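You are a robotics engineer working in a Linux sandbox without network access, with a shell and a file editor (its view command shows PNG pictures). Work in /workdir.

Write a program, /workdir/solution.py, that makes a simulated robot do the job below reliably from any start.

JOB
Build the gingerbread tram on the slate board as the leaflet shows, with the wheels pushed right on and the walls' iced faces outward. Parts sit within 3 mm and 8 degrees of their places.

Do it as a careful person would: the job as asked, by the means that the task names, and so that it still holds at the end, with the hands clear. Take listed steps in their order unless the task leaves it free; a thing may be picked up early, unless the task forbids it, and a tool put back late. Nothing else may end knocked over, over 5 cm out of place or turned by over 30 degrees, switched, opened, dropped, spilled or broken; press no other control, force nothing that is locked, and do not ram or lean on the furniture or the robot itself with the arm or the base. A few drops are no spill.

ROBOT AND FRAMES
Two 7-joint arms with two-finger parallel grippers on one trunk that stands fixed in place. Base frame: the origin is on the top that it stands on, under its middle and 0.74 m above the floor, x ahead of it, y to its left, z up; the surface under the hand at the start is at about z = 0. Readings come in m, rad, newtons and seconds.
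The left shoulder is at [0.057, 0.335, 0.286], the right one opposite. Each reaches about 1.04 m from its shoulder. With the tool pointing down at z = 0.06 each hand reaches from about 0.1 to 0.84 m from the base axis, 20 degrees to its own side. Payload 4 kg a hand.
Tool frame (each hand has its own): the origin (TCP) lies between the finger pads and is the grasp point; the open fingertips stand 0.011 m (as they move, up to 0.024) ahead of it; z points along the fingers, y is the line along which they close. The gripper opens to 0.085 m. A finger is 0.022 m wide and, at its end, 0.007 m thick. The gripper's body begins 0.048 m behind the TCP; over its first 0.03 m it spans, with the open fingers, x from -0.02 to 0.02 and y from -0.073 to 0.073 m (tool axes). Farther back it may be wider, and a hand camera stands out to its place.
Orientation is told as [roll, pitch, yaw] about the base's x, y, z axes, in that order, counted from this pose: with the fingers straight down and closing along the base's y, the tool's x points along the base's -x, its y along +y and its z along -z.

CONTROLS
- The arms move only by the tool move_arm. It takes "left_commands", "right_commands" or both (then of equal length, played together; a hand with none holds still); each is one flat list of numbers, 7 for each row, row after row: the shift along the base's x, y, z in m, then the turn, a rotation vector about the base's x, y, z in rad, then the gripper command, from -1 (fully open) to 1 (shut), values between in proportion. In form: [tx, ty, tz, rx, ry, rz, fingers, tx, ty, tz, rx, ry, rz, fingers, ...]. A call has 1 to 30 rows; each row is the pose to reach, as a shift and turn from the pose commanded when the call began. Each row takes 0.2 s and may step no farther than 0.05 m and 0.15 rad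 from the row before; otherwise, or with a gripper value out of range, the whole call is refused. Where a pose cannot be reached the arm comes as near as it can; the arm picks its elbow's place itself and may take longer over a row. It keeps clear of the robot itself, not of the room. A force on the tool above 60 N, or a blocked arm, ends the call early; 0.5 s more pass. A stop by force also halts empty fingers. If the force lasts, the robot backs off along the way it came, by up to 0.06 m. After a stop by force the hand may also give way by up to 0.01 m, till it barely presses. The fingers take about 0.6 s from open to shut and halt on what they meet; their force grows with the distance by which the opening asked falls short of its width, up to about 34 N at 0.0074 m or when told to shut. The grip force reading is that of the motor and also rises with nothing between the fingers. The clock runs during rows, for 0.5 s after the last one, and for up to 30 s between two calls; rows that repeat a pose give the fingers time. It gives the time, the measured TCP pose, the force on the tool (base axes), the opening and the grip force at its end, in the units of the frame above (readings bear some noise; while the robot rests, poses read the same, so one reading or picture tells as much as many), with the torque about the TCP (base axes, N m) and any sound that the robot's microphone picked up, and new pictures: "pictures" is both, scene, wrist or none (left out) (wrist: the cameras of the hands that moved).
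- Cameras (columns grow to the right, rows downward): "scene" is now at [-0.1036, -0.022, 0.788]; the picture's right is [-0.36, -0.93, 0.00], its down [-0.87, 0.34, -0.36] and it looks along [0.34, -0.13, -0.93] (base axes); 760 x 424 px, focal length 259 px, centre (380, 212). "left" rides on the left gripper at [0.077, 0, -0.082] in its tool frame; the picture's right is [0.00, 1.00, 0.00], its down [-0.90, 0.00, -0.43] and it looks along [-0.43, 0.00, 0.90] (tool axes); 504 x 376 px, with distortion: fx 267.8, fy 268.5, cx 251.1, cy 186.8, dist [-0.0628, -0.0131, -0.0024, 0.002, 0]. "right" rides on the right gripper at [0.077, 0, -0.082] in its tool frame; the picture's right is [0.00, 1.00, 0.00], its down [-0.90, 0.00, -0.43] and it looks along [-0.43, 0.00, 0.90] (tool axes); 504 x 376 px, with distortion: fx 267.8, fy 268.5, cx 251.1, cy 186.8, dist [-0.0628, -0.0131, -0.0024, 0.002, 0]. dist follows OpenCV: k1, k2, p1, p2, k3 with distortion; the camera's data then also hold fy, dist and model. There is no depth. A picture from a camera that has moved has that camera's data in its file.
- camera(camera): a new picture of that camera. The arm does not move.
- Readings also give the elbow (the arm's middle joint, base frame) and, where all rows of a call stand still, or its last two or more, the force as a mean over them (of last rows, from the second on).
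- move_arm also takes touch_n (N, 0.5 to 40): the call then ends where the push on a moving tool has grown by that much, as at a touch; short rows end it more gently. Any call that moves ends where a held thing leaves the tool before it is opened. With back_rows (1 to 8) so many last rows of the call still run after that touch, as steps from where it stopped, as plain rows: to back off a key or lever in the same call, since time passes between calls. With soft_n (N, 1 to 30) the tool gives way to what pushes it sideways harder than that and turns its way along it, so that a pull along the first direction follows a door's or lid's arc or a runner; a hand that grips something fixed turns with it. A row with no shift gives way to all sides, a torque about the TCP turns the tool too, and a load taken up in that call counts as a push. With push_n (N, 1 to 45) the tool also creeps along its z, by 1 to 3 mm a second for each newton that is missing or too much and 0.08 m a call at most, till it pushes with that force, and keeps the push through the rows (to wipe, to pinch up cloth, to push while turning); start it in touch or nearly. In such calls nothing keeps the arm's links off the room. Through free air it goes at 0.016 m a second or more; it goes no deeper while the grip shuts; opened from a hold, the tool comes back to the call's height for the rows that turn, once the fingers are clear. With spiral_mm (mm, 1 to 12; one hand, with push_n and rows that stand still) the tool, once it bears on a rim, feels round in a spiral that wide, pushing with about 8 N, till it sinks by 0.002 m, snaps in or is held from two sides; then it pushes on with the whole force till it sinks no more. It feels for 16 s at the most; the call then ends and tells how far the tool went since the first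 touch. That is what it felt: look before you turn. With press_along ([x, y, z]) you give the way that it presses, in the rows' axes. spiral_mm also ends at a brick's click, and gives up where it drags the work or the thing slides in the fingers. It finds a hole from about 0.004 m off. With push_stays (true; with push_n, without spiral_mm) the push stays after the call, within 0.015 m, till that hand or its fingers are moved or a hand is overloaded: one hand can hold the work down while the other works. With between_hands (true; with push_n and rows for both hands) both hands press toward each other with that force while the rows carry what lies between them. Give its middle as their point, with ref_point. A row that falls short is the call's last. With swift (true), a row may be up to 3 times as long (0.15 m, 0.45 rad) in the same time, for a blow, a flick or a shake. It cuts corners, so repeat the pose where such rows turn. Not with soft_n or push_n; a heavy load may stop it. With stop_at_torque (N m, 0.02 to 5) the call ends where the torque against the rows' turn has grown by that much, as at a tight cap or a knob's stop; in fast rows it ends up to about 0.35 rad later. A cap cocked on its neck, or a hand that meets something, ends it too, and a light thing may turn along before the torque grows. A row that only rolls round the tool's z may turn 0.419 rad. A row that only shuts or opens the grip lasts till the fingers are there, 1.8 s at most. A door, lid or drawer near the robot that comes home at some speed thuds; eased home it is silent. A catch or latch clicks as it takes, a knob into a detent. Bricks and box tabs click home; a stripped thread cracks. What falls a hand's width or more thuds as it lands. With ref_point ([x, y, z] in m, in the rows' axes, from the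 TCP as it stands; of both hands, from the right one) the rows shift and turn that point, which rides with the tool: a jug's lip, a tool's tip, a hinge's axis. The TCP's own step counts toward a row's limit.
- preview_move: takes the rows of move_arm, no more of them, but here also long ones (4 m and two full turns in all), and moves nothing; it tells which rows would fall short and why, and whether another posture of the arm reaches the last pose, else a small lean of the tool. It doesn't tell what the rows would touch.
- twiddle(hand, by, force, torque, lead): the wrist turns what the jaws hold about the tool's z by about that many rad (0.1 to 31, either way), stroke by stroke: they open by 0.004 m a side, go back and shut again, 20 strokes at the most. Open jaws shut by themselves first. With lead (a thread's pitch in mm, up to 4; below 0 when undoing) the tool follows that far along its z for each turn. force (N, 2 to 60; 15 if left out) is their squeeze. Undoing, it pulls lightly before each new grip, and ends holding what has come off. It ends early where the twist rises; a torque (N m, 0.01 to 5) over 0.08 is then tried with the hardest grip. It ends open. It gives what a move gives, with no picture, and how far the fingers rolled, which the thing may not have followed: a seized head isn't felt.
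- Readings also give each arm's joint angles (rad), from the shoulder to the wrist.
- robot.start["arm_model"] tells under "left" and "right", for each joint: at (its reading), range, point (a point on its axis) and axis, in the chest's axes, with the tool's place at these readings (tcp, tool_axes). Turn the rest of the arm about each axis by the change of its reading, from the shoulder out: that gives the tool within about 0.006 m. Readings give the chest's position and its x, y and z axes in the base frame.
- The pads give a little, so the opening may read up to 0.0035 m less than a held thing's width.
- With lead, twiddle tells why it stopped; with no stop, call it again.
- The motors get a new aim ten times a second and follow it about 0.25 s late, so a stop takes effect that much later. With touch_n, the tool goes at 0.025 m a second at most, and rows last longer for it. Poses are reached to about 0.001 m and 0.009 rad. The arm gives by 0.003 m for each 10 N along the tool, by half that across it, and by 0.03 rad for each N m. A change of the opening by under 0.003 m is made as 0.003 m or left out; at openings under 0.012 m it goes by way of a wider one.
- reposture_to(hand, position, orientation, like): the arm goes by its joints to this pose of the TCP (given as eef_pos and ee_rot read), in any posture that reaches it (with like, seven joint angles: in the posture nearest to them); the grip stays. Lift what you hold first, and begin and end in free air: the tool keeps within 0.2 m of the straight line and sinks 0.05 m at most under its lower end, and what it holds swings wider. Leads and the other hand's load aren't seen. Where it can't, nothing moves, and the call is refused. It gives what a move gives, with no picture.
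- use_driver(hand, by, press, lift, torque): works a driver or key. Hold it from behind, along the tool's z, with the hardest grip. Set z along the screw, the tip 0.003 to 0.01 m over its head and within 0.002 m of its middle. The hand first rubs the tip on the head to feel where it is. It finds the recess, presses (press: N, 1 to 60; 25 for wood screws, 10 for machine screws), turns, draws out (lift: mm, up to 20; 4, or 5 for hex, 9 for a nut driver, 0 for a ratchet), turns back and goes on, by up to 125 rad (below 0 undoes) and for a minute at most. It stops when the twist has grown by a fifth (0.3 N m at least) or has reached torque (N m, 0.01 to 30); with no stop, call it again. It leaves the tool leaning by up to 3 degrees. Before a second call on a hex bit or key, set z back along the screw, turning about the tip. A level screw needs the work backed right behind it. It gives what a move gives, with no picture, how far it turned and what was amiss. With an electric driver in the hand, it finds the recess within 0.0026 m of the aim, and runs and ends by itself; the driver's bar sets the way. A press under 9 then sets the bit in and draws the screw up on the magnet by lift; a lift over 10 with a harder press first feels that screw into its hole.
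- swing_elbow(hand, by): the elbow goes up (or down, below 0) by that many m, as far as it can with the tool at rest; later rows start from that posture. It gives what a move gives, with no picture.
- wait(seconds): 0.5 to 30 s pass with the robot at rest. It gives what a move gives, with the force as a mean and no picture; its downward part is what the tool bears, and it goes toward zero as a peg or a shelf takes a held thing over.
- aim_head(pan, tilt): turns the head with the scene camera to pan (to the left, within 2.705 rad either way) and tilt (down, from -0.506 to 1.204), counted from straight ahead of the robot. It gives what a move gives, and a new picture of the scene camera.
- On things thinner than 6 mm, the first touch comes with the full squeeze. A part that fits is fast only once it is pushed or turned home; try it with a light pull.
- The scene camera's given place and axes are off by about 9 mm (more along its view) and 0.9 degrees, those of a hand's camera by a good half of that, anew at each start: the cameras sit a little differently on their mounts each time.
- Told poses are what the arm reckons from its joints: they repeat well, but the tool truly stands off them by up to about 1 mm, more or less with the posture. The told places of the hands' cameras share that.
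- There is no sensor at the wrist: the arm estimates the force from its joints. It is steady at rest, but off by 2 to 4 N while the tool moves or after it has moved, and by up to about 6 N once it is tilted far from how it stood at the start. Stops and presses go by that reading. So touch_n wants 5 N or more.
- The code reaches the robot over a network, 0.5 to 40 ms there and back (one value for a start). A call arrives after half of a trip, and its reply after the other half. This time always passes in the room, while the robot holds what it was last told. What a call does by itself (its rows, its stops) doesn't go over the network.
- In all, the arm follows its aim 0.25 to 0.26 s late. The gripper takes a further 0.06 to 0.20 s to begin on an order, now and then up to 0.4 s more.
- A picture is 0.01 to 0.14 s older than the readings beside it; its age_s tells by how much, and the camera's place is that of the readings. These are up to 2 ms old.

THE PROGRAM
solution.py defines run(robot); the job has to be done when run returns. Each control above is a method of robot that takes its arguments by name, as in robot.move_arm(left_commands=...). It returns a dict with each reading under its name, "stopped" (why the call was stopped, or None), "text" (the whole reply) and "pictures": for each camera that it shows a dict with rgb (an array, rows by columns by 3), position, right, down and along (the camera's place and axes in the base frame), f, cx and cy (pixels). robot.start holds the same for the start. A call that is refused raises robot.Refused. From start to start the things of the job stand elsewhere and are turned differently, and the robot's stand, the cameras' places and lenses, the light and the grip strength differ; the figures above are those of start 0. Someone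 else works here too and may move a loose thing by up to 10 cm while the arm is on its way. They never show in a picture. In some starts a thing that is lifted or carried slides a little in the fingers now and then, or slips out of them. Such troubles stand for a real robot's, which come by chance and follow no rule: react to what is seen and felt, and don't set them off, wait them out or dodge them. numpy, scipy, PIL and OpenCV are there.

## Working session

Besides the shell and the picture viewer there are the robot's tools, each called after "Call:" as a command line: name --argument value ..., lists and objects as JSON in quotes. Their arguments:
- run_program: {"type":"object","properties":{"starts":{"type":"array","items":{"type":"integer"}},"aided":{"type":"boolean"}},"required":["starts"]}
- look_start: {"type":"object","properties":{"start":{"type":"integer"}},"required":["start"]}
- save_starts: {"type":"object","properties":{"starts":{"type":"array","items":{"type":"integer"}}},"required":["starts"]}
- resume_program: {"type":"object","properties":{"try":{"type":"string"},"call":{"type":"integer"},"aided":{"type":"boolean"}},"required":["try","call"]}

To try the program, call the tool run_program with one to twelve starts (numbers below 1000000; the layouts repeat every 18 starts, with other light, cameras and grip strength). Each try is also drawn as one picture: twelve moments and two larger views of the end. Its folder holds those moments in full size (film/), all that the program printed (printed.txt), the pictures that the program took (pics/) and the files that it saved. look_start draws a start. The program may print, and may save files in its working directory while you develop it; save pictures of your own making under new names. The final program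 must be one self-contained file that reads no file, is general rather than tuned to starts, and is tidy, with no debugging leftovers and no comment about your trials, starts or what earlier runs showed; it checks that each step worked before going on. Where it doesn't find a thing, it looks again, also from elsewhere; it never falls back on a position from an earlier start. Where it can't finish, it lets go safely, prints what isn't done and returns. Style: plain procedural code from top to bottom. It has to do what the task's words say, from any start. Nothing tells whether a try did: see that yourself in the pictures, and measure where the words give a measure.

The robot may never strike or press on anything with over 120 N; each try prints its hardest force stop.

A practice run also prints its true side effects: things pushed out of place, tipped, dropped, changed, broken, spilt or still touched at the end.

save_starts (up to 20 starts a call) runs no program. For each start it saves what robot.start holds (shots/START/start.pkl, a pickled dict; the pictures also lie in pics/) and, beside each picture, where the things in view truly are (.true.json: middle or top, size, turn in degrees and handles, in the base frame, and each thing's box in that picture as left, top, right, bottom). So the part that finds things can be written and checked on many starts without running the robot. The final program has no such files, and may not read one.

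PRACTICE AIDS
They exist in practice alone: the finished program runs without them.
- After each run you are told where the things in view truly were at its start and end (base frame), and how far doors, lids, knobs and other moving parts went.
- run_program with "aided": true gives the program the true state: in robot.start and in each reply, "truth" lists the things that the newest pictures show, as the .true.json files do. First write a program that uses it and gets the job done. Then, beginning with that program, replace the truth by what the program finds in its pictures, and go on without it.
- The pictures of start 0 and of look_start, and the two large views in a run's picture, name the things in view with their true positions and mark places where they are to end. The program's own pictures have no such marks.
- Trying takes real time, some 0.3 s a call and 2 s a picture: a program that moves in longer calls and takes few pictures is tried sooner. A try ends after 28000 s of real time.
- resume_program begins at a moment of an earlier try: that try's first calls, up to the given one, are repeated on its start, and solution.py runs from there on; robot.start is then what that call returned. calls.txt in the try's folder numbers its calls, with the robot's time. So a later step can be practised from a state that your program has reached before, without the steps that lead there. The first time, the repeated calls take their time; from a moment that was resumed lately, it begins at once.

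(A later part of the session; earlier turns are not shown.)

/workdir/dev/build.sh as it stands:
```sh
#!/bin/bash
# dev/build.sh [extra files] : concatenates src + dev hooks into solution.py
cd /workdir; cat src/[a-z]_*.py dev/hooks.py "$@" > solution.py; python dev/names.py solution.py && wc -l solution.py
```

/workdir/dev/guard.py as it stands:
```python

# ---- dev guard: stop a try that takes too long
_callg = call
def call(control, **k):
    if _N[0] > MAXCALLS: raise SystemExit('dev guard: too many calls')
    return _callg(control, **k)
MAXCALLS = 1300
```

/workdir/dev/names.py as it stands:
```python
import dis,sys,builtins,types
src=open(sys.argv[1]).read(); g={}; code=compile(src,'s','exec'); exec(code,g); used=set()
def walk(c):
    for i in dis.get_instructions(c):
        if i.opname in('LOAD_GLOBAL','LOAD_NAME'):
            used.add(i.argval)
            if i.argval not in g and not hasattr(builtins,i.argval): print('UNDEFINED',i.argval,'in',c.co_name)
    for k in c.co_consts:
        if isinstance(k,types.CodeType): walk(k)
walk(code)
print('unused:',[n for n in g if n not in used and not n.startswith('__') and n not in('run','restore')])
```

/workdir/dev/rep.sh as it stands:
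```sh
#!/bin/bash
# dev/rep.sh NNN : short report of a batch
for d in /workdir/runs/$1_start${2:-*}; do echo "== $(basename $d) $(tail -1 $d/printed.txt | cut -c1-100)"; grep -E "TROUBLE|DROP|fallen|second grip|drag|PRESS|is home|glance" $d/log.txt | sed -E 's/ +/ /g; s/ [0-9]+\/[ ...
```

```bash
cd /workdir && dev/build.sh dev/guard.py && for d in runs/046_start*; do echo $d $(tail -1 $d/log.txt | cut -c1-20) $(tail -1 $d/calls.txt | cut -c1-40); done; nproc
```

```text
unused: []
1888 solution.py
runs/046_start111 [517 1097/1510] CHEC 518 1110.3 s reposture_to
runs/046_start112 [943 1668/2417] prev 936 1691.5 s reposture_to
runs/046_start113 [534 1115/1479] CHEC 535 1127.3 s reposture_to
runs/046_start114 [937 2009/2305] TROU 922 2022.1 s reposture_to
runs/046_start115 [541 1226/1758] CHEC 542 1234.0 s reposture_to
runs/046_start116 [528 1192/1573] CHEC 530 1202.6 s reposture_to
runs/046_start117 [494 1067/1417] CHEC 495 1075.7 s reposture_to
runs/046_start118 [637 1368/1816] CHEC 630 1377.3 s reposture_to
runs/046_start119 [507 1075/1553] CHEC 509 1082.5 s reposture_to
runs/046_start120 [520 1085/1446] CHEC 521 1093.4 s reposture_to
runs/046_start121 [654 1328/1744] CHEC 655 1340.7 s reposture_to
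runs/046_start122 [1169 2258/3396] TRO 1172 2265.7 s reposture_to
2
```

Call:
run_program --starts '[112,114,122,123,124,125,126,127,128,129,130,131]'

```text
start 112: the program ran to its end; ended at 1050 s after 525 calls; force stops 0; side effects: none; picture: runs/048_start112/film.png
truly, at the start (base frame, m): slate board middle [0.379, 0.029, 0.03], turned -86.0 degrees; chocolate wheel middle [0.281, 0.298, 0.02], turned -113.0 degrees; chocolate wheel middle [0.327, 0.279, 0.02], turned -113.0 degrees; chocolate wheel middle [0.254, 0.233, 0.02], turned -113.0 degrees; chocolate wheel middle [0.3, 0.214, 0.02], turned -113.0 degrees; gingerbread floor middle [0.177, -0.216, 0.012], turned 11.0 degrees; gingerbread end wall middle [0.43, 0.378, 0.053], turned -104.0 degrees; gingerbread end wall middle [0.401, 0.262, 0.053], turned -104.0 degrees; gingerbread side wall middle [0.418, -0.246, 0.036], turned -87.0 degrees; gingerbread side wall middle [0.47, -0.243, 0.036], turned -87.0 degrees; gingerbread roof middle [0.345, -0.241, 0.01], turned -95.0 degrees; marzipan sign middle [0.199, 0.158, 0.009], turned 90.0 degrees; marzipan sign middle [0.214, 0.101, 0.009], turned -117.0 degrees; chocolate pantograph middle [0.214, 0.406, 0.033], turned -108.0 degrees; biscuit holder middle [0.415, 0.32, 0.011], turned -104.0 degrees; biscuit holder middle [0.291, 0.256, 0.006], turned -113.0 degrees
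truly, at the end (base frame, m): slate board middle [0.379, 0.029, 0.03], turned -86.0 degrees; chocolate wheel middle [0.396, 0.062, 0.03], turned -86.0 degrees; chocolate wheel middle [0.4, -0.001, 0.031], turned -86.0 degrees; gingerbread floor middle [0.379, 0.029, 0.058], turned 94.0 degrees; gingerbread end wall middle [0.384, -0.041, 0.087], turned 4.0 degrees; gingerbread end wall middle [0.374, 0.099, 0.087], turned -176.0 degrees; gingerbread side wall middle [0.356, 0.028, 0.086], turned -86.0 degrees; gingerbread side wall middle [0.401, 0.031, 0.086], turned 94.0 degrees; gingerbread roof middle [0.379, 0.029, 0.126], turned -86.0 degrees; marzipan sign middle [0.384, -0.04, 0.131], turned -176.0 degrees; marzipan sign middle [0.374, 0.099, 0.131], turned -176.0 degrees; chocolate pantograph middle [0.379, 0.029, 0.149], turned 94.0 degrees; biscuit holder middle [0.212, 0.406, 0.01], turned -108.0 degrees
Trouble with the end wall 1: the end wall 1 has its iced face the other way
Trouble with the end wall 2: the end wall 2 has its iced face the other way
The tram is built.

start 114: the program ran to its end; ended at 1297 s after 570 calls; force stops 0; side effects: none; picture: runs/048_start114/film.png
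truly, at the start (base frame, m): slate board middle [0.29, -0.032, 0.03], turned -92.0 degrees; chocolate wheel middle [0.145, 0.211, 0.02], turned -80.0 degrees; chocolate wheel middle [0.194, 0.219, 0.02], turned -80.0 degrees; chocolate wheel middle [0.157, 0.142, 0.02], turned -80.0 degrees; chocolate wheel middle [0.206, 0.15, 0.02], turned -80.0 degrees; gingerbread floor middle [0.107, -0.106, 0.012], turned 8.0 degrees; gingerbread end wall middle [0.291, 0.352, 0.053], turned -86.0 degrees; gingerbread end wall middle [0.3, 0.232, 0.053], turned -86.0 degrees; gingerbread side wall middle [0.391, -0.275, 0.036], turned -84.0 degrees; gingerbread side wall middle [0.443, -0.27, 0.036], turned -84.0 degrees; gingerbread roof middle [0.269, -0.285, 0.01], turned -97.0 degrees; marzipan sign middle [0.04, 0.142, 0.009], turned -149.0 degrees; marzipan sign middle [0.319, 0.142, 0.009], turned 72.0 degrees; chocolate pantograph middle [0.162, 0.317, 0.033], turned -66.0 degrees; leaflet middle [0.49, 0.087, 0.133], turned -94.0 degrees; biscuit holder middle [0.295, 0.292, 0.011], turned -86.0 degrees
truly, at the end (base frame, m): slate board middle [0.288, -0.032, 0.03], turned -92.0 degrees; chocolate wheel middle [0.27, 0.001, 0.03], turned 88.0 degrees; chocolate wheel middle [0.268, -0.063, 0.03], turned 88.0 degrees; gingerbread floor middle [0.288, -0.032, 0.058], turned -92.0 degrees; gingerbread end wall middle [0.291, 0.038, 0.087], turned 178.0 degrees; gingerbread end wall middle [0.286, -0.102, 0.087], turned -2.0 degrees; gingerbread side wall middle [0.265, -0.031, 0.086], turned -92.0 degrees; gingerbread side wall middle [0.313, -0.033, 0.086], turned 88.0 degrees; gingerbread roof middle [0.289, -0.032, 0.126], turned 88.0 degrees; marzipan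 sign middle [0.291, 0.038, 0.131], turned 178.0 degrees; marzipan sign middle [0.286, -0.102, 0.131], turned 179.0 degrees; chocolate pantograph middle [0.289, -0.032, 0.149], turned 88.0 degrees
Trouble with the floor: stopped (left hand): the held thing left the tool; the commanded pose is now the measured one
The tram is built.

start 122: the program ran to its end; ended at 1187 s after 564 calls; force stops 0; side effects: none; picture: runs/048_start122/film.png
truly, at the start (base frame, m): slate board middle [0.301, 0.105, 0.03], turned -89.0 degrees; chocolate wheel middle [0.276, 0.364, 0.02], turned -99.0 degrees; chocolate wheel middle [0.326, 0.356, 0.02], turned -99.0 degrees; chocolate wheel middle [0.266, 0.294, 0.02], turned -99.0 degrees; chocolate wheel middle [0.315, 0.287, 0.02], turned -99.0 degrees; gingerbread floor middle [0.09, -0.174, 0.012], turned 164.0 degrees; gingerbread end wall middle [0.451, 0.306, 0.053], turned -100.0 degrees; gingerbread end wall middle [0.431, 0.187, 0.053], turned -100.0 degrees; gingerbread side wall middle [0.405, -0.206, 0.036], turned -106.0 degrees; gingerbread side wall middle [0.455, -0.22, 0.036], turned -106.0 degrees; gingerbread roof middle [0.282, -0.127, 0.01], turned -100.0 degrees; marzipan sign middle [0.169, 0.095, 0.009], turned 117.0 degrees; marzipan sign middle [0.402, -0.018, 0.009], turned 54.0 degrees; chocolate pantograph middle [0.255, 0.485, 0.033], turned -101.0 degrees; biscuit holder middle [0.441, 0.246, 0.011], turned -100.0 degrees; biscuit holder middle [0.296, 0.325, 0.006], turned -99.0 degrees
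truly, at the end (base frame, m): slate board middle [0.302, 0.106, 0.03], turned -90.0 degrees; gingerbread floor middle [0.302, 0.105, 0.058], turned 90.0 degrees; gingerbread end wall middle [0.302, 0.175, 0.087], turned 180.0 degrees; gingerbread end wall middle [0.303, 0.035, 0.087], turned 0.0 degrees; gingerbread side wall middle [0.279, 0.105, 0.086], turned -90.0 degrees; gingerbread side wall middle [0.326, 0.105, 0.086], turned 90.0 degrees; gingerbread roof middle [0.303, 0.105, 0.126], turned -90.0 degrees; marzipan sign middle [0.303, 0.175, 0.131], turned -179.0 degrees; marzipan sign middle [0.303, 0.035, 0.131], turned 0.0 degrees; chocolate pantograph middle [0.303, 0.105, 0.149], turned -90.0 degrees; biscuit holder middle [0.255, 0.485, 0.01], turned -101.0 degrees
Trouble with the wheel 1: stopped in row 6 (right hand): the held thing left the tool; the commanded pose is now the measured one
The tram is built.

start 123: the program ran to its end; ended at 1089 s after 511 calls; force stops 0; side effects: none; picture: runs/048_start123/film.png
truly, at the start (base frame, m): slate board middle [0.362, -0.038, 0.03], turned -85.0 degrees; chocolate wheel middle [0.25, 0.225, 0.02], turned -120.0 degrees; chocolate wheel middle [0.293, 0.2, 0.02], turned -120.0 degrees; chocolate wheel middle [0.215, 0.164, 0.02], turned -120.0 degrees; chocolate wheel middle [0.259, 0.14, 0.02], turned -120.0 degrees; gingerbread floor middle [0.184, -0.136, 0.012], turned -112.0 degrees; gingerbread end wall middle [0.401, 0.283, 0.053], turned -64.0 degrees; gingerbread end wall middle [0.455, 0.176, 0.053], turned -64.0 degrees; gingerbread side wall middle [0.444, -0.32, 0.036], turned -105.0 degrees; gingerbread side wall middle [0.495, -0.333, 0.036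], turned -105.0 degrees; gingerbread roof middle [0.325, -0.331, 0.01], turned -100.0 degrees; marzipan sign middle [0.174, 0.004, 0.009], turned 34.0 degrees; marzipan sign middle [0.471, -0.089, 0.009], turned 51.0 degrees; chocolate pantograph middle [0.307, 0.343, 0.033], turned -58.0 degrees; biscuit holder middle [0.47, -0.326, 0.01], turned -105.0 degrees; biscuit holder middle [0.428, 0.229, 0.011], turned -64.0 degrees
truly, at the end (base frame, m): slate board middle [0.361, -0.039, 0.03], turned -85.0 degrees; chocolate wheel middle [0.339, -0.008, 0.03], turned -85.0 degrees; chocolate wheel middle [0.345, -0.072, 0.03], turned 95.0 degrees; gingerbread floor middle [0.361, -0.039, 0.058], turned -85.0 degrees; gingerbread end wall middle [0.356, 0.031, 0.087], turned -176.0 degrees; gingerbread end wall middle [0.367, -0.109, 0.087], turned 4.0 degrees; gingerbread side wall middle [0.339, -0.04, 0.086], turned -85.0 degrees; gingerbread side wall middle [0.385, -0.037, 0.086], turned 95.0 degrees; gingerbread roof middle [0.362, -0.039, 0.126], turned -85.0 degrees; marzipan sign middle [0.356, 0.031, 0.131], turned -176.0 degrees; marzipan sign middle [0.368, -0.108, 0.131], turned 5.0 degrees; chocolate pantograph middle [0.362, -0.039, 0.149], turned 95.0 degrees; biscuit holder middle [0.307, 0.343, 0.01], turned -58.0 degrees
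Trouble with the floor: the floor has been moved
Trouble with the floor: the floor has been moved
The tram is built.

start 124: the program ran to its end; ended at 1717 s after 787 calls; force stops 0; side effects: none; picture: runs/048_start124/film.png
truly, at the start (base frame, m): slate board middle [0.433, 0.042, 0.03], turned -1.0 degrees; chocolate wheel middle [0.26, 0.31, 0.02], turned -90.0 degrees; chocolate wheel middle [0.31, 0.31, 0.02], turned -90.0 degrees; chocolate wheel middle [0.26, 0.24, 0.02], turned -90.0 degrees; chocolate wheel middle [0.31, 0.24, 0.02], turned -90.0 degrees; gingerbread floor middle [0.224, -0.104, 0.012], turned -95.0 degrees; gingerbread end wall middle [0.449, 0.279, 0.053], turned -121.0 degrees; gingerbread end wall middle [0.388, 0.176, 0.053], turned -121.0 degrees; gingerbread side wall middle [0.475, -0.158, 0.036], turned -79.0 degrees; gingerbread side wall middle [0.526, -0.149, 0.036], turned -79.0 degrees; gingerbread roof middle [0.364, -0.342, 0.01], turned 88.0 degrees; marzipan sign middle [0.245, 0.121, 0.009], turned -19.0 degrees; marzipan sign middle [0.091, -0.015, 0.009], turned 117.0 degrees; chocolate pantograph middle [0.208, 0.419, 0.033], turned -114.0 degrees; biscuit holder middle [0.418, 0.228, 0.011], turned -121.0 degrees; biscuit holder middle [0.285, 0.275, 0.006], turned -90.0 degrees
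truly, at the end (base frame, m): slate board middle [0.433, 0.042, 0.03], turned -1.0 degrees; chocolate wheel middle [0.465, 0.022, 0.03], turned 179.0 degrees; gingerbread floor middle [0.432, 0.042, 0.058], turned 179.0 degrees; gingerbread end wall middle [0.503, 0.041, 0.087], turned 89.0 degrees; gingerbread end wall middle [0.363, 0.043, 0.087], turned -91.0 degrees; gingerbread side wall middle [0.433, 0.065, 0.086], turned 179.0 degrees; gingerbread side wall middle [0.433, 0.018, 0.086], turned -1.0 degrees; gingerbread roof middle [0.433, 0.042, 0.126], turned -1.0 degrees; marzipan sign middle [0.503, 0.041, 0.131], turned -91.0 degrees; marzipan sign middle [0.363, 0.043, 0.131], turned -91.0 degrees; chocolate pantograph middle [0.434, 0.041, 0.149], turned 179.0 degrees; biscuit holder middle [0.208, 0.419, 0.01], turned -114.0 degrees
Trouble with the side wall 2: stopped in row 8 (right hand): the held thing left the tool; the commanded pose is now the measured one
Trouble with the roof: stopped in row 6 (right hand): the held thing left the tool; the commanded pose is now the measured one
Trouble with the sign 2: the sign 2 does not sit in its place
Trouble with the sign 2: the sign 2 and its place are not both to be seen
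Trouble with the sign 2: the sign 2 and its place are not both to be seen
Trouble with the sign 2: the sign 2 is not where it was seen
Trouble with the sign 2: the sign 2 and its place are not both to be seen
The tram is built.

start 125: the program ran to its end; ended at 963 s after 488 calls; force stops 0; side effects: none; picture: runs/048_start125/film.png
truly, at the start (base frame, m): slate board middle [0.387, 0.065, 0.03], turned -24.0 degrees; chocolate wheel middle [0.184, 0.305, 0.02], turned -99.0 degrees; chocolate wheel middle [0.234, 0.297, 0.02], turned -99.0 degrees; chocolate wheel middle [0.173, 0.236, 0.02], turned -99.0 degrees; chocolate wheel middle [0.222, 0.228, 0.02], turned -99.0 degrees; gingerbread floor middle [0.1, -0.133, 0.012], turned -147.0 degrees; gingerbread end wall middle [0.399, 0.368, 0.053], turned -71.0 degrees; gingerbread end wall middle [0.438, 0.254, 0.053], turned -71.0 degrees; gingerbread side wall middle [0.461, -0.251, 0.036], turned -105.0 degrees; gingerbread side wall middle [0.511, -0.265, 0.036], turned -105.0 degrees; gingerbread roof middle [0.367, -0.218, 0.01], turned -95.0 degrees; marzipan sign middle [0.177, 0.02, 0.009], turned 114.0 degrees; marzipan sign middle [0.543, -0.117, 0.009], turned -99.0 degrees; chocolate pantograph middle [0.411, 0.46, 0.033], turned -95.0 degrees; biscuit holder middle [0.418, 0.311, 0.011], turned -71.0 degrees; biscuit holder middle [0.411, 0.46, 0.01], turned -95.0 degrees
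truly, at the end (base frame, m): slate board middle [0.387, 0.065, 0.03], turned -24.0 degrees; gingerbread floor middle [0.388, 0.064, 0.058], turned 156.0 degrees; gingerbread end wall middle [0.325, 0.093, 0.087], turned -114.0 degrees; gingerbread end wall middle [0.452, 0.036, 0.087], turned 66.0 degrees; gingerbread side wall middle [0.379, 0.044, 0.086], turned -24.0 degrees; gingerbread side wall middle [0.398, 0.085, 0.086], turned 156.0 degrees; gingerbread roof middle [0.388, 0.065, 0.126], turned -24.0 degrees; marzipan sign middle [0.452, 0.036, 0.131], turned 66.0 degrees; marzipan sign middle [0.325, 0.093, 0.131], turned -114.0 degrees; chocolate pantograph middle [0.389, 0.065, 0.149], turned 156.0 degrees; biscuit holder middle [0.412, 0.46, 0.01], turned -95.0 degrees
The tram is built.

start 126: the program ran to its end; ended at 1032 s after 485 calls; force stops 0; side effects: none; picture: runs/048_start126/film.png
truly, at the start (base frame, m): slate board middle [0.375, -0.054, 0.03], turned -84.0 degrees; chocolate wheel middle [0.173, 0.218, 0.02], turned -123.0 degrees; chocolate wheel middle [0.215, 0.191, 0.02], turned -123.0 degrees; chocolate wheel middle [0.135, 0.16, 0.02], turned -123.0 degrees; chocolate wheel middle [0.177, 0.132, 0.02], turned -123.0 degrees; gingerbread floor middle [0.234, -0.25, 0.012], turned -170.0 degrees; gingerbread end wall middle [0.393, 0.294, 0.053], turned -87.0 degrees; gingerbread end wall middle [0.399, 0.174, 0.053], turned -87.0 degrees; gingerbread side wall middle [0.481, -0.315, 0.036], turned -107.0 degrees; gingerbread side wall middle [0.53, -0.33, 0.036], turned -107.0 degrees; gingerbread roof middle [0.384, -0.282, 0.01], turned -88.0 degrees; marzipan sign middle [0.468, 0.118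, 0.009], turned 36.0 degrees; marzipan sign middle [0.231, -0.061, 0.009], turned -65.0 degrees; chocolate pantograph middle [0.316, 0.2, 0.033], turned -107.0 degrees; biscuit holder middle [0.505, -0.323, 0.01], turned -107.0 degrees; biscuit holder middle [0.396, 0.234, 0.011], turned -87.0 degrees
truly, at the end (base frame, m): slate board middle [0.375, -0.054, 0.03], turned -84.0 degrees; chocolate wheel middle [0.352, -0.024, 0.03], turned 96.0 degrees; gingerbread floor middle [0.375, -0.055, 0.058], turned -84.0 degrees; gingerbread end wall middle [0.368, 0.015, 0.087], turned -174.0 degrees; gingerbread end wall middle [0.383, -0.124, 0.087], turned 6.0 degrees; gingerbread side wall middle [0.352, -0.057, 0.086], turned -84.0 degrees; gingerbread side wall middle [0.399, -0.052, 0.086], turned 96.0 degrees; gingerbread roof middle [0.376, -0.055, 0.126], turned 96.0 degrees; marzipan sign middle [0.383, -0.125, 0.131], turned -174.0 degrees; marzipan sign middle [0.368, 0.014, 0.131], turned -174.0 degrees; chocolate pantograph middle [0.375, -0.055, 0.149], turned -84.0 degrees
The tram is built.

start 127: the program ran to its end; ended at 1125 s after 521 calls; force stops 0; side effects: none; picture: runs/048_start127/film.png
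truly, at the start (base frame, m): slate board middle [0.379, 0.061, 0.03], turned -88.0 degrees; chocolate wheel middle [0.177, 0.246, 0.02], turned -103.0 degrees; chocolate wheel middle [0.226, 0.235, 0.02], turned -103.0 degrees; chocolate wheel middle [0.161, 0.178, 0.02], turned -103.0 degrees; chocolate wheel middle [0.21, 0.167, 0.02], turned -103.0 degrees; gingerbread floor middle [0.11, -0.084, 0.012], turned -80.0 degrees; gingerbread end wall middle [0.428, 0.363, 0.053], turned -104.0 degrees; gingerbread end wall middle [0.399, 0.246, 0.053], turned -104.0 degrees; gingerbread side wall middle [0.463, -0.245, 0.036], turned -77.0 degrees; gingerbread side wall middle [0.514, -0.233, 0.036], turned -77.0 degrees; gingerbread roof middle [0.31, -0.245, 0.01], turned -155.0 degrees; marzipan sign middle [0.277, -0.003, 0.009], turned -68.0 degrees; marzipan sign middle [0.197, 0.087, 0.009], turned -179.0 degrees; chocolate pantograph middle [0.232, 0.364, 0.033], turned -115.0 degrees; biscuit holder middle [0.414, 0.305, 0.011], turned -104.0 degrees; biscuit holder middle [0.488, -0.239, 0.01], turned -77.0 degrees
truly, at the end (base frame, m): slate board middle [0.378, 0.06, 0.03], turned -88.0 degrees; chocolate wheel middle [0.357, 0.092, 0.03], turned 92.0 degrees; chocolate wheel middle [0.396, 0.093, 0.03], turned 91.0 degrees; chocolate wheel middle [0.359, 0.028, 0.03], turned -88.0 degrees; chocolate wheel middle [0.398, 0.029, 0.03], turned 92.0 degrees; gingerbread floor middle [0.378, 0.06, 0.058], turned -88.0 degrees; gingerbread end wall middle [0.376, 0.131, 0.087], turned -178.0 degrees; gingerbread end wall middle [0.381, -0.009, 0.087], turned 2.0 degrees; gingerbread side wall middle [0.356, 0.06, 0.086], turned -88.0 degrees; gingerbread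 side wall middle [0.402, 0.061, 0.086], turned 91.0 degrees; gingerbread roof middle [0.379, 0.061, 0.126], turned -88.0 degrees; marzipan sign middle [0.381, -0.009, 0.131], turned 2.0 degrees; marzipan sign middle [0.377, 0.131, 0.131], turned 2.0 degrees; chocolate pantograph middle [0.38, 0.061, 0.149], turned 92.0 degrees; biscuit holder middle [0.232, 0.364, 0.01], turned -115.0 degrees
The tram is built.

start 128: the program ran to its end; ended at 1178 s after 542 calls; force stops 0; side effects: none; picture: runs/048_start128/film.png
truly, at the start (base frame, m): slate board middle [0.391, -0.077, 0.03], turned 132.0 degrees; chocolate wheel middle [0.23, 0.17, 0.02], turned -72.0 degrees; chocolate wheel middle [0.278, 0.185, 0.02], turned -72.0 degrees; chocolate wheel middle [0.251, 0.103, 0.02], turned -72.0 degrees; chocolate wheel middle [0.299, 0.118, 0.02], turned -72.0 degrees; gingerbread floor middle [0.192, -0.284, 0.012], turned -101.0 degrees; gingerbread end wall middle [0.409, 0.276, 0.053], turned -97.0 degrees; gingerbread end wall middle [0.394, 0.156, 0.053], turned -97.0 degrees; gingerbread side wall middle [0.482, -0.358, 0.036], turned -75.0 degrees; gingerbread side wall middle [0.533, -0.345, 0.036], turned -75.0 degrees; gingerbread roof middle [0.37, -0.445, 0.01], turned -90.0 degrees; marzipan sign middle [0.502, 0.097, 0.009], turned 126.0 degrees; marzipan sign middle [0.147, -0.024, 0.009], turned 49.0 degrees; chocolate pantograph middle [0.25, 0.34, 0.033], turned -53.0 degrees; biscuit holder middle [0.401, 0.216, 0.011], turned -97.0 degrees; leaflet middle [0.657, 0.027, 0.133], turned -82.0 degrees
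truly, at the end (base frame, m): slate board middle [0.391, -0.077, 0.03], turned 132.0 degrees; chocolate wheel middle [0.384, -0.04, 0.03], turned -48.0 degrees; chocolate wheel middle [0.398, -0.114, 0.03], turned 132.0 degrees; chocolate wheel middle [0.427, -0.088, 0.03], turned -48.0 degrees; gingerbread floor middle [0.392, -0.077, 0.058], turned -48.0 degrees; gingerbread end wall middle [0.345, -0.025, 0.087], turned -138.0 degrees; gingerbread end wall middle [0.439, -0.129, 0.087], turned 42.0 degrees; gingerbread side wall middle [0.376, -0.092, 0.086], turned -48.0 degrees; gingerbread side wall middle [0.41, -0.062, 0.086], turned 132.0 degrees; gingerbread roof middle [0.392, -0.077, 0.126], turned 132.0 degrees; marzipan sign middle [0.439, -0.129, 0.131], turned 42.0 degrees; marzipan sign middle [0.346, -0.025, 0.131], turned -138.0 degrees; chocolate pantograph middle [0.393, -0.077, 0.149], turned 132.0 degrees; biscuit holder middle [0.25, 0.34, 0.01], turned -53.0 degrees
Trouble with the floor: the floor has been moved
Trouble with the floor: the floor has been moved
The tram is built.

start 129: the program ran to its end; ended at 1112 s after 529 calls; force stops 0; side effects: none; picture: runs/048_start129/film.png
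truly, at the start (base frame, m): slate board middle [0.273, -0.032, 0.03], turned -113.0 degrees; chocolate wheel middle [0.235, 0.229, 0.02], turned -96.0 degrees; chocolate wheel middle [0.285, 0.223, 0.02], turned -96.0 degrees; chocolate wheel middle [0.228, 0.159, 0.02], turned -96.0 degrees; chocolate wheel middle [0.278, 0.154, 0.02], turned -96.0 degrees; gingerbread floor middle [0.447, -0.064, 0.012], turned -100.0 degrees; gingerbread end wall middle [0.414, 0.345, 0.053], turned -110.0 degrees; gingerbread end wall middle [0.372, 0.232, 0.053], turned -110.0 degrees; gingerbread side wall middle [0.379, -0.328, 0.036], turned -94.0 degrees; gingerbread side wall middle [0.431, -0.331, 0.036], turned -94.0 degrees; gingerbread roof middle [0.222, -0.314, 0.01], turned -176.0 degrees; marzipan sign middle [0.133, 0.125, 0.009], turned -136.0 degrees; marzipan sign middle [0.069, -0.121, 0.009], turned -48.0 degrees; chocolate pantograph middle [0.151, 0.237, 0.033], turned -89.0 degrees; leaflet middle [0.629, -0.08, 0.133], turned -84.0 degrees; biscuit holder middle [0.393, 0.288, 0.011], turned -110.0 degrees
truly, at the end (base frame, m): slate board middle [0.273, -0.032, 0.03], turned -113.0 degrees; chocolate wheel middle [0.268, 0.005, 0.03], turned -113.0 degrees; chocolate wheel middle [0.243, -0.054, 0.031], turned 67.0 degrees; chocolate wheel middle [0.279, -0.07, 0.03], turned -113.0 degrees; gingerbread floor middle [0.273, -0.032, 0.058], turned -113.0 degrees; gingerbread end wall middle [0.3, 0.033, 0.087], turned 157.0 degrees; gingerbread end wall middle [0.246, -0.096, 0.087], turned -23.0 degrees; gingerbread side wall middle [0.252, -0.023, 0.086], turned -113.0 degrees; gingerbread side wall middle [0.294, -0.041, 0.086], turned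 67.0 degrees; gingerbread roof middle [0.273, -0.031, 0.126], turned 67.0 degrees; marzipan sign middle [0.246, -0.095, 0.131], turned 157.0 degrees; marzipan sign middle [0.3, 0.033, 0.131], turned -23.0 degrees; chocolate pantograph middle [0.273, -0.031, 0.149], turned 67.0 degrees; toothpick cup middle [0.21, 0.895, 0.031], turned -90.0 degrees
The tram is built.

start 130: the program ran to its end; ended at 1125 s after 541 calls; force stops 0; side effects: none; picture: runs/048_start130/film.png
truly, at the start (base frame, m): slate board middle [0.379, 0.029, 0.03], turned -86.0 degrees; chocolate wheel middle [0.281, 0.298, 0.02], turned -113.0 degrees; chocolate wheel middle [0.327, 0.279, 0.02], turned -113.0 degrees; chocolate wheel middle [0.254, 0.233, 0.02], turned -113.0 degrees; chocolate wheel middle [0.3, 0.214, 0.02], turned -113.0 degrees; gingerbread floor middle [0.177, -0.216, 0.012], turned 11.0 degrees; gingerbread end wall middle [0.43, 0.378, 0.053], turned -104.0 degrees; gingerbread end wall middle [0.401, 0.262, 0.053], turned -104.0 degrees; gingerbread side wall middle [0.418, -0.246, 0.036], turned -87.0 degrees; gingerbread side wall middle [0.47, -0.243, 0.036], turned -87.0 degrees; gingerbread roof middle [0.345, -0.241, 0.01], turned -95.0 degrees; marzipan sign middle [0.199, 0.158, 0.009], turned 90.0 degrees; marzipan sign middle [0.214, 0.101, 0.009], turned -117.0 degrees; chocolate pantograph middle [0.214, 0.406, 0.033], turned -108.0 degrees; biscuit holder middle [0.415, 0.32, 0.011], turned -104.0 degrees; leaflet middle [0.656, 0.025, 0.133], turned -102.0 degrees
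truly, at the end (base frame, m): slate board middle [0.379, 0.029, 0.03], turned -85.0 degrees; chocolate wheel middle [0.395, 0.063, 0.03], turned -85.0 degrees; chocolate wheel middle [0.401, -0.001, 0.03], turned 95.0 degrees; gingerbread floor middle [0.379, 0.03, 0.058], turned 94.0 degrees; gingerbread end wall middle [0.374, 0.1, 0.087], turned -175.0 degrees; gingerbread end wall middle [0.384, -0.039, 0.087], turned 4.0 degrees; gingerbread side wall middle [0.356, 0.028, 0.086], turned -86.0 degrees; gingerbread side wall middle [0.402, 0.032, 0.086], turned 94.0 degrees; gingerbread roof middle [0.379, 0.031, 0.126], turned -86.0 degrees; marzipan sign middle [0.384, -0.038, 0.131], turned -176.0 degrees; marzipan sign middle [0.374, 0.1, 0.131], turned -176.0 degrees; chocolate pantograph middle [0.38, 0.031, 0.149], turned 95.0 degrees; biscuit holder middle [0.212, 0.406, 0.01], turned -108.0 degrees
Trouble with the side wall 2: stopped in row 8 (right hand): the held thing left the tool; the commanded pose is now the measured one
Trouble with the side wall 2: the side wall 2 has slipped out of the fingers
The tram is built.

start 131: the program ran to its end; ended at 1210 s after 580 calls; force stops 0; side effects: none; picture: runs/048_start131/film.png
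truly, at the start (base frame, m): slate board middle [0.352, -0.162, 0.03], turned 9.0 degrees; chocolate wheel middle [0.211, 0.14, 0.02], turned -90.0 degrees; chocolate wheel middle [0.261, 0.141, 0.02], turned -90.0 degrees; chocolate wheel middle [0.211, 0.07, 0.02], turned -90.0 degrees; chocolate wheel middle [0.261, 0.071, 0.02], turned -90.0 degrees; gingerbread floor middle [0.091, -0.177, 0.012], turned -100.0 degrees; gingerbread end wall middle [0.406, 0.187, 0.053], turned -93.0 degrees; gingerbread end wall middle [0.4, 0.067, 0.053], turned -93.0 degrees; gingerbread side wall middle [0.506, -0.384, 0.036], turned -90.0 degrees; gingerbread side wall middle [0.558, -0.383, 0.036], turned -90.0 degrees; gingerbread roof middle [0.334, -0.403, 0.01], turned -107.0 degrees; marzipan sign middle [0.2, 0.256, 0.009], turned -141.0 degrees; marzipan sign middle [0.479, 0.024, 0.009], turned 79.0 degrees; chocolate pantograph middle [0.323, 0.124, 0.033], turned -97.0 degrees; biscuit holder middle [0.403, 0.127, 0.011], turned -93.0 degrees; biscuit holder middle [0.532, -0.383, 0.01], turned -90.0 degrees
truly, at the end (base frame, m): slate board middle [0.352, -0.162, 0.03], turned 9.0 degrees; chocolate wheel middle [0.387, -0.176, 0.03], turned -171.0 degrees; chocolate wheel middle [0.324, -0.186, 0.03], turned -171.0 degrees; gingerbread floor middle [0.352, -0.162, 0.058], turned 9.0 degrees; gingerbread end wall middle [0.421, -0.151, 0.087], turned 99.0 degrees; gingerbread end wall middle [0.283, -0.173, 0.087], turned -81.0 degrees; gingerbread side wall middle [0.348, -0.139, 0.086], turned -171.0 degrees; gingerbread side wall middle [0.355, -0.184, 0.086], turned 9.0 degrees; gingerbread roof middle [0.352, -0.162, 0.126], turned 9.0 degrees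; marzipan sign middle [0.422, -0.151, 0.131], turned -81.0 degrees; marzipan sign middle [0.283, -0.173, 0.131], turned 99.0 degrees; chocolate pantograph middle [0.352, -0.161, 0.149], turned 9.0 degrees
Trouble with the side wall 2: stopped (right hand): the held thing left the tool; the commanded pose is now the measured one
Trouble with the roof: stopped (right hand): the held thing left the tool; the commanded pose is now the measured one
The tram is built.
```

```bash
cd /workdir && cp solution.py tmp/solution_048.py && cp -r src tmp/src_048 && echo "--- REFUSED/FORCE/detour" && grep -hE "REFUSED|FORCE|detour|GONE" runs/048_*/log.txt | cut -c1-200 | head -30; echo "--- finger room"; grep -h "finger room" runs/048_*/log.txt | awk '{print int($NF+100)-100}' | sort -n | uniq -c; echo "--- widths"; grep -hE "\] (width|firmer)" runs/048_*/log.txt | awk '{printf "%s %d %d\n", $3, $4+0.5, $5+0.5}' | sort -k1,1 -k2,2n -k3,3n | uniq -c | awk '{printf "%s:%s w%s f%s; ", $1,$2,$3,$4}'; echo; dev/rep.sh 048 124 60
```

```text
--- REFUSED/FORCE/detour
[239 541/779] REFUSED reposture_to left [380.   118.18 310.84] [-0.46  0.53 -0.23  2.21 -1.21  1.41 -2.79] from [1.223, 0.508, -0.08, 1.304, 0.047, 1.337, 2.112] it found no way there; nothing moved
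[239 541/779] detour
[243 570/792] REFUSED reposture_to right [ 412.63 -138.97  270.  ] [-0.65  1.16 -0.46  2.05 -1.11  1.37 -2.52] from [-0.946, 0.042, 0.017, 1.646, 0.0, 1.454, -0.981] it found no way there; nothing mov
[243 570/792] detour
[245 577/797] REFUSED reposture_to right [ 412.63 -138.97  270.  ] [-0.65  1.16 -0.46  2.05 -1.11  1.37 -2.52] from [1.216, 0.164, 1.026, 1.581, -0.14, 1.477, -2.822] it found no way there; nothing mo
[245 577/797] detour by rows
[545 1227/1576] REFUSED reposture_to right [374.99  -3.14 270.  ] [1.03 0.72 0.11 1.16 0.21 1.69 0.58] from [0.977, 0.625, -0.494, 1.314, -0.019, 0.834, -2.477] it found no way there; nothing moved
[545 1227/1576] detour
[129 372/773] REFUSED reposture_to right [ 439.09 -102.34  310.84] [-0.35  0.87 -0.5   1.5  -0.81  1.63 -2.44] from [0.962, 0.353, -0.164, 1.552, 0.047, 1.271, 2.187] it found no way there; nothing mo
[129 372/773] detour
[216 542/759] REFUSED reposture_to right [429.15 -85.13 358.83] [-0.15  0.53 -0.32  1.44 -0.72  1.61  2.06] from [1.484, 0.124, 0.634, 2.22, 0.288, 1.531, -2.747] it found no way there; nothing moved
[216 542/759] detour
[218 548/761] REFUSED reposture_to right [429.15 -85.13 358.83] [-0.15  0.53 -0.32  1.44 -0.72  1.61  2.06] from [1.241, 0.166, 1.058, 1.585, -0.147, 1.473, -2.813] it found no way there; nothing move
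[218 548/761] detour by rows
[58 220/392] REFUSED reposture_to right [234.39 289.34 270.  ] [ 1.29  0.96 -0.    0.94 -0.    1.24  1.74] from [-0.771, 0.038, 0.202, 1.651, -0.01, 1.454, -0.965] it found no way there; nothing moved
[58 220/392] detour
--- finger room
      1 -1
     14 0
     16 1
     28 2
     15 3
      5 4
      1 5
      1 6
      7 7
      4 8
      1 9
      8 11
      1 12
      1 67
      1 81
      2 89
      1 92
     14 93
     20 94
      3 95
      1 96
      1 97
      1 101
      4 102
      2 103
      1 126
      1 130
      1 146
      2 147
      4 148
      4 149
      2 150
--- widths
1:firmer w29 f8; 1:firmer w30 f7; 2:firmer w30 f8; 4:firmer w30 f10; 2:firmer w30 f11; 1:firmer w30 f12; 3:firmer w33 f11; 1:firmer w33 f12; 1:firmer w34 f8; 3:firmer w34 f9; 3:firmer w34 f10; 2:firmer w34 f12; 1:width w4 f39; 2:width w4 f40; 1:width w5 f12; 1:width w5 f28; 2:width w5 f30; 3:width w5 f32; 2:width w5 f33; 2:width w5 f38; 6:width w5 f39; 1:width w5 f40; 1:width w6 f7; 3:width w6 f11; 1:width w6 f12; 2:width w6 f14; 3:width w6 f15; 2:width w6 f18; 4:width w6 f19; 3:width w6 f23; 1:width w6 f24; 1:width w6 f28; 1:width w6 f32; 1:width w6 f35; 1:width w15 f11; 1:width w15 f12; 2:width w26 f9; 5:width w26 f11; 10:width w26 f12; 3:width w26 f13; 1:width w26 f14; 3:width w26 f15; 1:width w26 f17; 2:width w26 f18; 2:width w26 f19; 1:width w26 f20; 1:width w27 f7; 2:width w27 f8; 1:width w27 f9; 1:width w27 f10; 2:width w27 f11; 1:width w27 f12; 5:width w27 f13; 2:width w27 f16; 2:width w27 f17; 3:width w27 f19; 1:width w27 f20; 1:width w29 f6; 1:width w30 f3; 1:width w30 f4; 4:width w30 f5; 4:width w30 f6; 1:width w30 f7; 1:width w30 f9; 1:width w30 f11; 2:width w34 f4; 5:width w34 f5; 6:width w34 f6; 3:width w34 f7; 7:width w34 f8; 1:width w34 f9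; 2:width w34 f10; 1:width w49 f12; 2:width w52 f11; 1:width w52 f19; 1:width w53 f10; 1:width w53 f12; 1:width w53 f13; 3:width w53 f14; 1:width w53 f15; 3:width w53 f16; 2:width w53 f19; 2:width w72 f14; 2:width w72 f15; 1:width w72 f16; 2:width w73 f9; 1:width w73 f10; 4:width w73 f11; 4:width w73 f12; 1:width w73 f13; 1:width w73 f15; 
== 048_start124 The tram is built.
[361] TROUBLE side wall 2 stopped in row 8 (right hand): the held thing left the tool; the commanded pose is now the measured one
[390] fallen side wall 2 (0.59, 450) [ 523.65 -148.1 32.89] up [-0. -0.26 0.97]
[390] is home side wall 2 -53.233 192.937
[396] glance side wall 2 [ 0.43 0.25 -0.21 11.98 -1.83 2.8 ] 0.618 154
[435] TROUBLE roof stopped in row 6 (right hand): the held thing left the tool; the commanded pose is now the measured one
[464] fallen roof (0.89, 2390) [ 364.36 -342.06 10.82] up [ 0. -0. 1.]
[464] is home roof -116.233 390.171
[470] glance roof [-0.34 -0.57 -0.07 4.72 -0.03 0.51] 0.995 798
[576] TROUBLE sign 2 the sign 2 does not sit in its place
[605] fallen sign 2 (0.82, 161) [349.63 42.18 129.49] up [ 0.03 -1. -0.04]
[605] is home sign 2 6.880 40.248
[610] glance sign 2 [-0.74 0.01 0.05 0.36 17.7 19.7 ] 0.820 159
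[616] second grip ('right', 1, 0, 0, 0, 180) 1.498 1.011
[639] TROUBLE sign 2 the sign 2 and its place are not both to be seen
[652] TROUBLE sign 2 the sign 2 and its place are not both to be seen
[667] TROUBLE sign 2 the sign 2 is not where it was seen
[694] fallen sign 2 (0.77, 187) [351.23 42.12 130.01] up [ 0.02 1. -0.06]
[694] is home sign 2 8.022 40.775
[699] glance sign 2 [ 0.11 -0.23 -0.11 -0.56 16.03 -14.49] 0.802 154
[705] second grip ('right', 1, 0, 0, 0, 180) 1.489 1.020
[728] TROUBLE sign 2 the sign 2 and its place are not both to be seen
```

```bash
cd /workdir && grep -n "sign 2" -A0 runs/048_start124/log.txt | head -3; awk '/grip sign 2/{f=1} f' runs/048_start124/log.txt | sed -E 's/ +/ /g' | cut -c1-190 | head -120; ls runs/048_start124/ | grep sign_2 | grep jpg
```

```text
33:[55 194/340] guess sign 2 0.498 [527. -17.]
34:[55 194/341]   spot sign 2 [  4.46   0.78  -0.03  -0.09  -0.01 -29.88] 0.130 7
35:[55 194/342]   spot sign 2 [ 2.95 -1.07 -0.05  0.01  0.    4.1 ] 0.086 3
[533 1139/1479] grip sign 2 ('right', 0, 0, 330, 0, 180) 2.852 True [ -0. -10.96 27.98]
[539 1166/1488] spot sign 2 [ 0.87 -2.74 2.27 -1.23 1.77 1.62] 0.878 65
[541 1167/1489] part sign 2 [ -0.28 -0.23 0.02 -13.27 18.78 -0.1 ] 0.811 120 z -0.535
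[544 1171/1491] width 33.600 8.000 [-0.6, 2.5, 0.1]
[550 1179/1497] SLID sign 2 [ 1.2 0.15 -1.04 -2.08 6.65 1.99] 0.739 51 0.597 1
[550 1179/1498] spot board [ 0.28 1.54 1.72 0.58 -5.49 8.26] 0.955 406
[550 1179/1498] place [433.35 42.67 1.65] [-0.02 -0.04 0. -0.4 0.61 -0.79] 0.929 249
[552 1182/1502] SLID sign 2 [ 1.22 -0.01 0.37 0.12 -90.66 -0.02] 0.802 89 0.676 1
[552 1182/1502] place [433.54 42.77 1.55] [-0.02 0.01 0. -0.48 0.75 0.33] 0.942 376
[552 1182/1502] finger room 1.679
[555 1188/1507] pushed [-0.02 0.23 1.97] [1.1, -0.4, 0.0]
[556 1188/1509] SLID sign 2 [ 1.57 0.02 -0.4 -0.14 -130.13 0.17] 0.750 81 0.788 1
[556 1188/1510] place [433.42 43.12 1.52] [-0.04 -0.03 -0.03 -0.04 0.76 -1.14] 0.949 355
[556 1188/1510] caught sign 2 [2.06 2.06] [3. 3.] 0.130
[558 1191/1514] held sign 2 [ 0.26 -0.23 -0.06 0.89 -0.88 -0.91] 0.832 89 0.832 1
[558 1191/1514] place [433.34 42.64 1.45] [-0.02 -0.06 -0.02 -0.25 0.2 -2.01] 0.944 368
[558 1191/1514] finger room 0.751
[564 1200/1521] pushed [0.38 0.46 7.61] [-1.1, -0.5, 5.1]
[565 1200/1522] held sign 2 [ 0.26 0.21 0.25 0.85 3.29 -1.27] 0.955 107 0.955 1
[565 1200/1522] place [433.54 42.88 1.56] [-0. -0.04 0. -0.14 0.59 -1. ] 0.923 334
[565 1200/1522] caught sign 2 [7.48 7.48] [0.74 0.74] 0.006
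[567 1202/1525] held sign 2 [ 0.04 0.02 0.01 0.69 1.69 -0.98] 0.929 104 0.929 1
[567 1202/1525] place [433.53 42.3 1.68] [-0.01 -0. -0. -0.03 0.78 0.05] 0.915 335
[567 1202/1525] finger room 0.765
[570 1209/1531] pushed [0.28 0.56 4.99] [-0.2, 0.4, 6.8]
[571 1209/1531] held sign 2 [ 0.68 0.07 0.22 0.4 6.87 -0.55] 0.946 105 0.946 1
[571 1209/1532] place [433.68 42.53 1.55] [ 0.02 -0.02 -0.04 0.21 0.23 -0.88] 0.931 335
[571 1209/1532] caught sign 2 [5.25 5.25] [2.54 2.54] 0.005
[572 1212/1535] pushed [-2.27 0.38 1.9 ] [-0.9, 1.0, 10.2]
[576 1216/1539] place [433.1 42.12 1.28] [-0.01 -0. 0. -0.19 0.92 -0.25] 0.982 482
[576 1216/1539] CHECK sign 2 [-0.02 -0.15 -2.15 3.82 -6.36 11.5 ] 0.239 17 False
[576 1216/1539] TROUBLE sign 2 the sign 2 does not sit in its place
[593 1252/1564] stray [346.55 51.17 129. ] 0.498
[605 1271/1581] stray [349.55 51.17 129. ] 0.514
[605 1271/1587] fallen sign 2 (0.82, 161) [349.63 42.18 129.49] up [ 0.03 -1. -0.04] [(0.83, 635), (0.8, 615), (0.84, 645), (0.8, 640), (0.83, 632), (0.79, 629), (0.83, 638), (0.84, 645), (0
[605 1271/1587] shows sign 2 0.783
[605 1271/1588] is home sign 2 6.880 40.248
[605 1271/1589] grip sign 2 ('left', 0, 0, 270, 0, 0) 2.844 False [ -0. -17.42 9. ]
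[610 1297/1597] glance sign 2 [-0.74 0.01 0.05 0.36 17.7 19.7 ] 0.820 159
[613 1300/1600] width 33.600 7.900 [1.0, -0.7, -0.4]
[616 1304/1603] SLID sign 2 [ 0.36 0.72 -0.75 -1.89 -20.25 2.35] 0.763 180 0.705 1
[616 1304/1606] second grip ('right', 1, 0, 0, 0, 180) 1.498 1.011
[626 1328/1621] width 14.800 11.300 [0.8, 2.2, 1.0]
[633 1340/1630] held sign 2 [ 1.52 0.09 -0.21 0.69 2.84 -0.17] 0.745 38 0.745 1
[633 1340/1631] spot board [-0.03 0.33 -0.87 1.28 1.15 3.03] 0.971 1085
[635 1342/1634] place [432.94 42.63 0.19] [-0.06 -0.01 0.06 -1.27 0.29 -2.65] 0.990 1255
[639 1358/1649] across [ 0.09 -3.49 -1.32 -1.36 0.97 -5.29] 0.854 393
[639 1358/1650] held sign 2 [ 0. 0.22 0.13 0.28 -0.07 0.01] 0.362 21 0.362 2
[639 1358/1651] TROUBLE sign 2 the sign 2 and its place are not both to be seen
[646 1376/1664] held sign 2 [ 0.42 -0.35 0.66 0.53 1.88 -0.01] 0.750 39 0.750 1
[646 1376/1665] spot board [-0.39 -0.68 -0.12 0.66 1.12 -1.26] 0.926 1159
[648 1378/1669] place [432.69 42.76 0.38] [-0.07 -0.01 0.03 -1.48 0.39 -1.79] 0.989 1263
[652 1394/1682] across [ 0.22 -3.28 -1.14 -1.83 0.83 -5.96] 0.861 396
[652 1394/1683] held sign 2 [-0.29 0.21 0.15 -0.14 -1.32 0.3 ] 0.344 21 0.344 2
[652 1394/1683] TROUBLE sign 2 the sign 2 and its place are not both to be seen
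[661 1417/1702] grip sign 2 ('left', 0, 1, 0, 0, 180) 0.286 True [ 0. 0. 23.42]
[667 1431/1708] spot sign 2 [-2.43 3.06 -0.08 0.19 -1.73 -3.7 ] 0.436 34
[667 1431/1708] TROUBLE sign 2 the sign 2 is not where it was seen
[682 1455/1729] stray [348.62 41.47 123. ] 0.602
[682 1455/1729] stray [429.87 16.47 81. ] 0.032
[694 1475/1747] stray [350.12 51.97 129. ] 0.524
[694 1475/1747] stray [351.62 9.98 123. ] 0.031
[694 1475/1753] fallen sign 2 (0.77, 187) [351.23 42.12 130.01] up [ 0.02 1. -0.06] [(0.73, 577), (0.77, 635), (0.74, 604), (0.59, 500), (0.79, 631), (0.6, 501), (0.68, 560), (0.73, 594), (0
[694 1475/1753] shows sign 2 0.777
[694 1475/1754] is home sign 2 8.022 40.775
[694 1475/1756] grip sign 2 ('left', 0, 0, 90, 0, 180) 2.795 False [ 0. 16.42 9. ]
[699 1501/1764] glance sign 2 [ 0.11 -0.23 -0.11 -0.56 16.03 -14.49] 0.802 154
[702 1505/1766] width 33.600 8.200 [1.6, -0.2, -0.3]
[705 1508/1769] held sign 2 [ -0.38 0.52 0.1 -0.16 -10.99 0.18] 0.729 172 0.729 1
[705 1508/1772] second grip ('right', 1, 0, 0, 0, 180) 1.489 1.020
[715 1527/1786] width 14.800 12.000 [1.4, 0.4, 0.6]
[722 1542/1797] held sign 2 [ 0.14 0.83 -0.23 -1.19 -0.97 1.13] 0.708 34 0.708 1
[722 1542/1798] spot board [-0.04 -0.88 -0.28 -1.73 2.7 -2.07] 0.976 1092
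[724 1544/1802] place [432.83 42.58 0.42] [-0.03 -0.02 0.01 -1.13 -0.06 -2.3 ] 0.988 1252
[728 1561/1815] across [ 0.03 -3.28 -1.18 -1.1 0.27 -6.23] 0.866 395
[728 1561/1816] held sign 2 [-0.04 -0.27 -0.12 -0.15 -0.25 0.07] 0.393 22 0.393 2
[728 1561/1816] TROUBLE sign 2 the sign 2 and its place are not both to be seen
[735 1578/1829] held sign 2 [ 0.1 0.28 0.3 -0.91 0.44 0.73] 0.720 36 0.720 1
[735 1578/1830] spot board [-0.13 -0.97 -0.65 0.04 -0.14 -1.65] 0.979 1174
[737 1581/1834] place [432.82 42.35 0.24] [-0.02 -0.02 0.01 -0.99 -0.18 -2.44] 0.984 1326
[741 1597/1847] across [ 0.02 -3.39 -1.16 -1.66 0.18 -6.58] 0.879 407
[741 1597/1849] held sign 2 [-0.02 -0.1 0.17 -0.13 -0.3 0.16] 0.474 27 0.474 2
[741 1597/1849] place [433.19 42.93 0.95] [-0.08 0. 0.1 -0.68 -0.66 -2.6 ] 0.972 1986
[741 1597/1849] finger room 3.651
[743 1604/1853] pushed [-0.5 -0.13 1.67] [1.1, 0.9, 0.8]
[745 1604/1856] across [ 0.23 -3.3 -1.32 -1.13 0.63 -7.79] 0.866 374
[745 1604/1857] SLID sign 2 [ 0.26 0.08 -1.09 -0.25 7.62 0.55] 0.508 32 0.460 2
[745 1604/1858] place [433.05 42.96 0.91] [-0.05 -0.04 -0.02 -0.9 -0.19 -3.26] 0.964 1971
[745 1604/1858] caught sign 2 [2.94 2.94] [0.4 0.4] 0.009
[746 1609/1861] pushed [0.37 0.5 0.33] [0.9, 0.9, 4.1]
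[753 1626/1872] place [432.98 42.58 0.5 ] [ 0.13 0.03 0.07 -0.04 -0.61 -1.79] 0.979 1187
[753 1626/1872] shows sign 2 0.891
[753 1626/1872] CHECK sign 2 [ 0.12 0.36 0.13 -2.03 4.45 -4.55] 0.882 135 True
[753 1626/1901] grip pantograph ('left', 0, 0, 30, 0, 180) 2.081 True [ 6.99 0. 36.1 ]
[759 1668/1914] spot pantograph holder [-0.98 -0.16 1.97 -3.75 -0.69 0.84] 0.955 212
[761 1669/1915] part pantograph [ 0.05 -0.12 -0.12 -2. -8.4 4.46] 0.975 154 z -0.288
[764 1674/1917] width 4.800 38.700 [0.5, 1.1, -0.4]
[770 1684/1924] held pantograph [-0.63 -0.24 -0.23 0.77 -6.03 0.07] 0.457 16 0.457 1
[770 1684/1925] spot board [ 0.85 -1.77 -0.32 1.85 -4.01 -7.83] 0.899 951
[770 1684/1926] place [433.85 40.81 0.18] [ 0.16 0.03 0.09 -0.08 1.03 -1.46] 0.936 454
[774 1692/1934] across [-0.96 2.03 -0.77 1.71 2.26 10.8 ] 0.915 686
[774 1692/1934] held pantograph [ 0.38 0.35 -0.57 1.26 3.75 0.51] 0.711 32 0.711 2
[774 1692/1934] place [434.1 40.25 0.4 ] [ 0.25 0.08 0.22 -0.26 1.28 -1.32] 0.949 816
[774 1692/1934] finger room 9.533
[777 1698/1938] pushed [-0.32 0. 5.04] [1.0, -1.0, 0.9]
[779 1698/1941] across [-0.82 1.81 -0.55 1.72 2.43 11.04] 0.914 669
[779 1698/1942] held pantograph [ 0.48 -0.32 -0.14 -0.03 0.35 0.24] 0.839 26 0.839 2
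[779 1698/1942] place [434.09 40.49 0.08] [ 0.25 0.05 0.11 -0.01 1.16 -0.98] 0.911 770
[779 1698/1942] caught pantograph [5.37 5.37] [0.2 0.2] 0.002
[780 1703/1945] pushed [ 0.87 -0.2 -0.05] [1.0, -0.5, 4.5]
[785 1711/1951] place [433.69 40.92 0.03] [ 0.21 0.01 -0.02 -1.14 0.75 -1.65] 0.955 382
[785 1711/1951] shows pantograph 0.764
[785 1711/1951] CHECK pantograph [ -0.01 -1.54 -0.69 -10.83 -15.53 53.89] 0.649 50 True
s541_sign_2_pick.jpg
s552_sign_2_place.jpg
s556_sign_2_place.jpg
s558_sign_2_place.jpg
s565_sign_2_place.jpg
s567_sign_2_place.jpg
s571_sign_2_place.jpg
s576_sign_2_check.jpg
s577_sign_2_trouble.jpg
s605_sign_2_close.jpg
s605_sign_2_fallen.jpg
s624_sign_2_meet.jpg
s639_sign_2_place.jpg
s640_sign_2_trouble.jpg
s652_sign_2_place.jpg
s653_sign_2_trouble.jpg
s667_sign_2_unseen.jpg
s668_sign_2_trouble.jpg
s694_sign_2_close.jpg
s694_sign_2_fallen.jpg
s713_sign_2_meet.jpg
s728_sign_2_place.jpg
s729_sign_2_trouble.jpg
s741_sign_2_place.jpg
s745_sign_2_place.jpg
s753_sign_2_check.jpg
```

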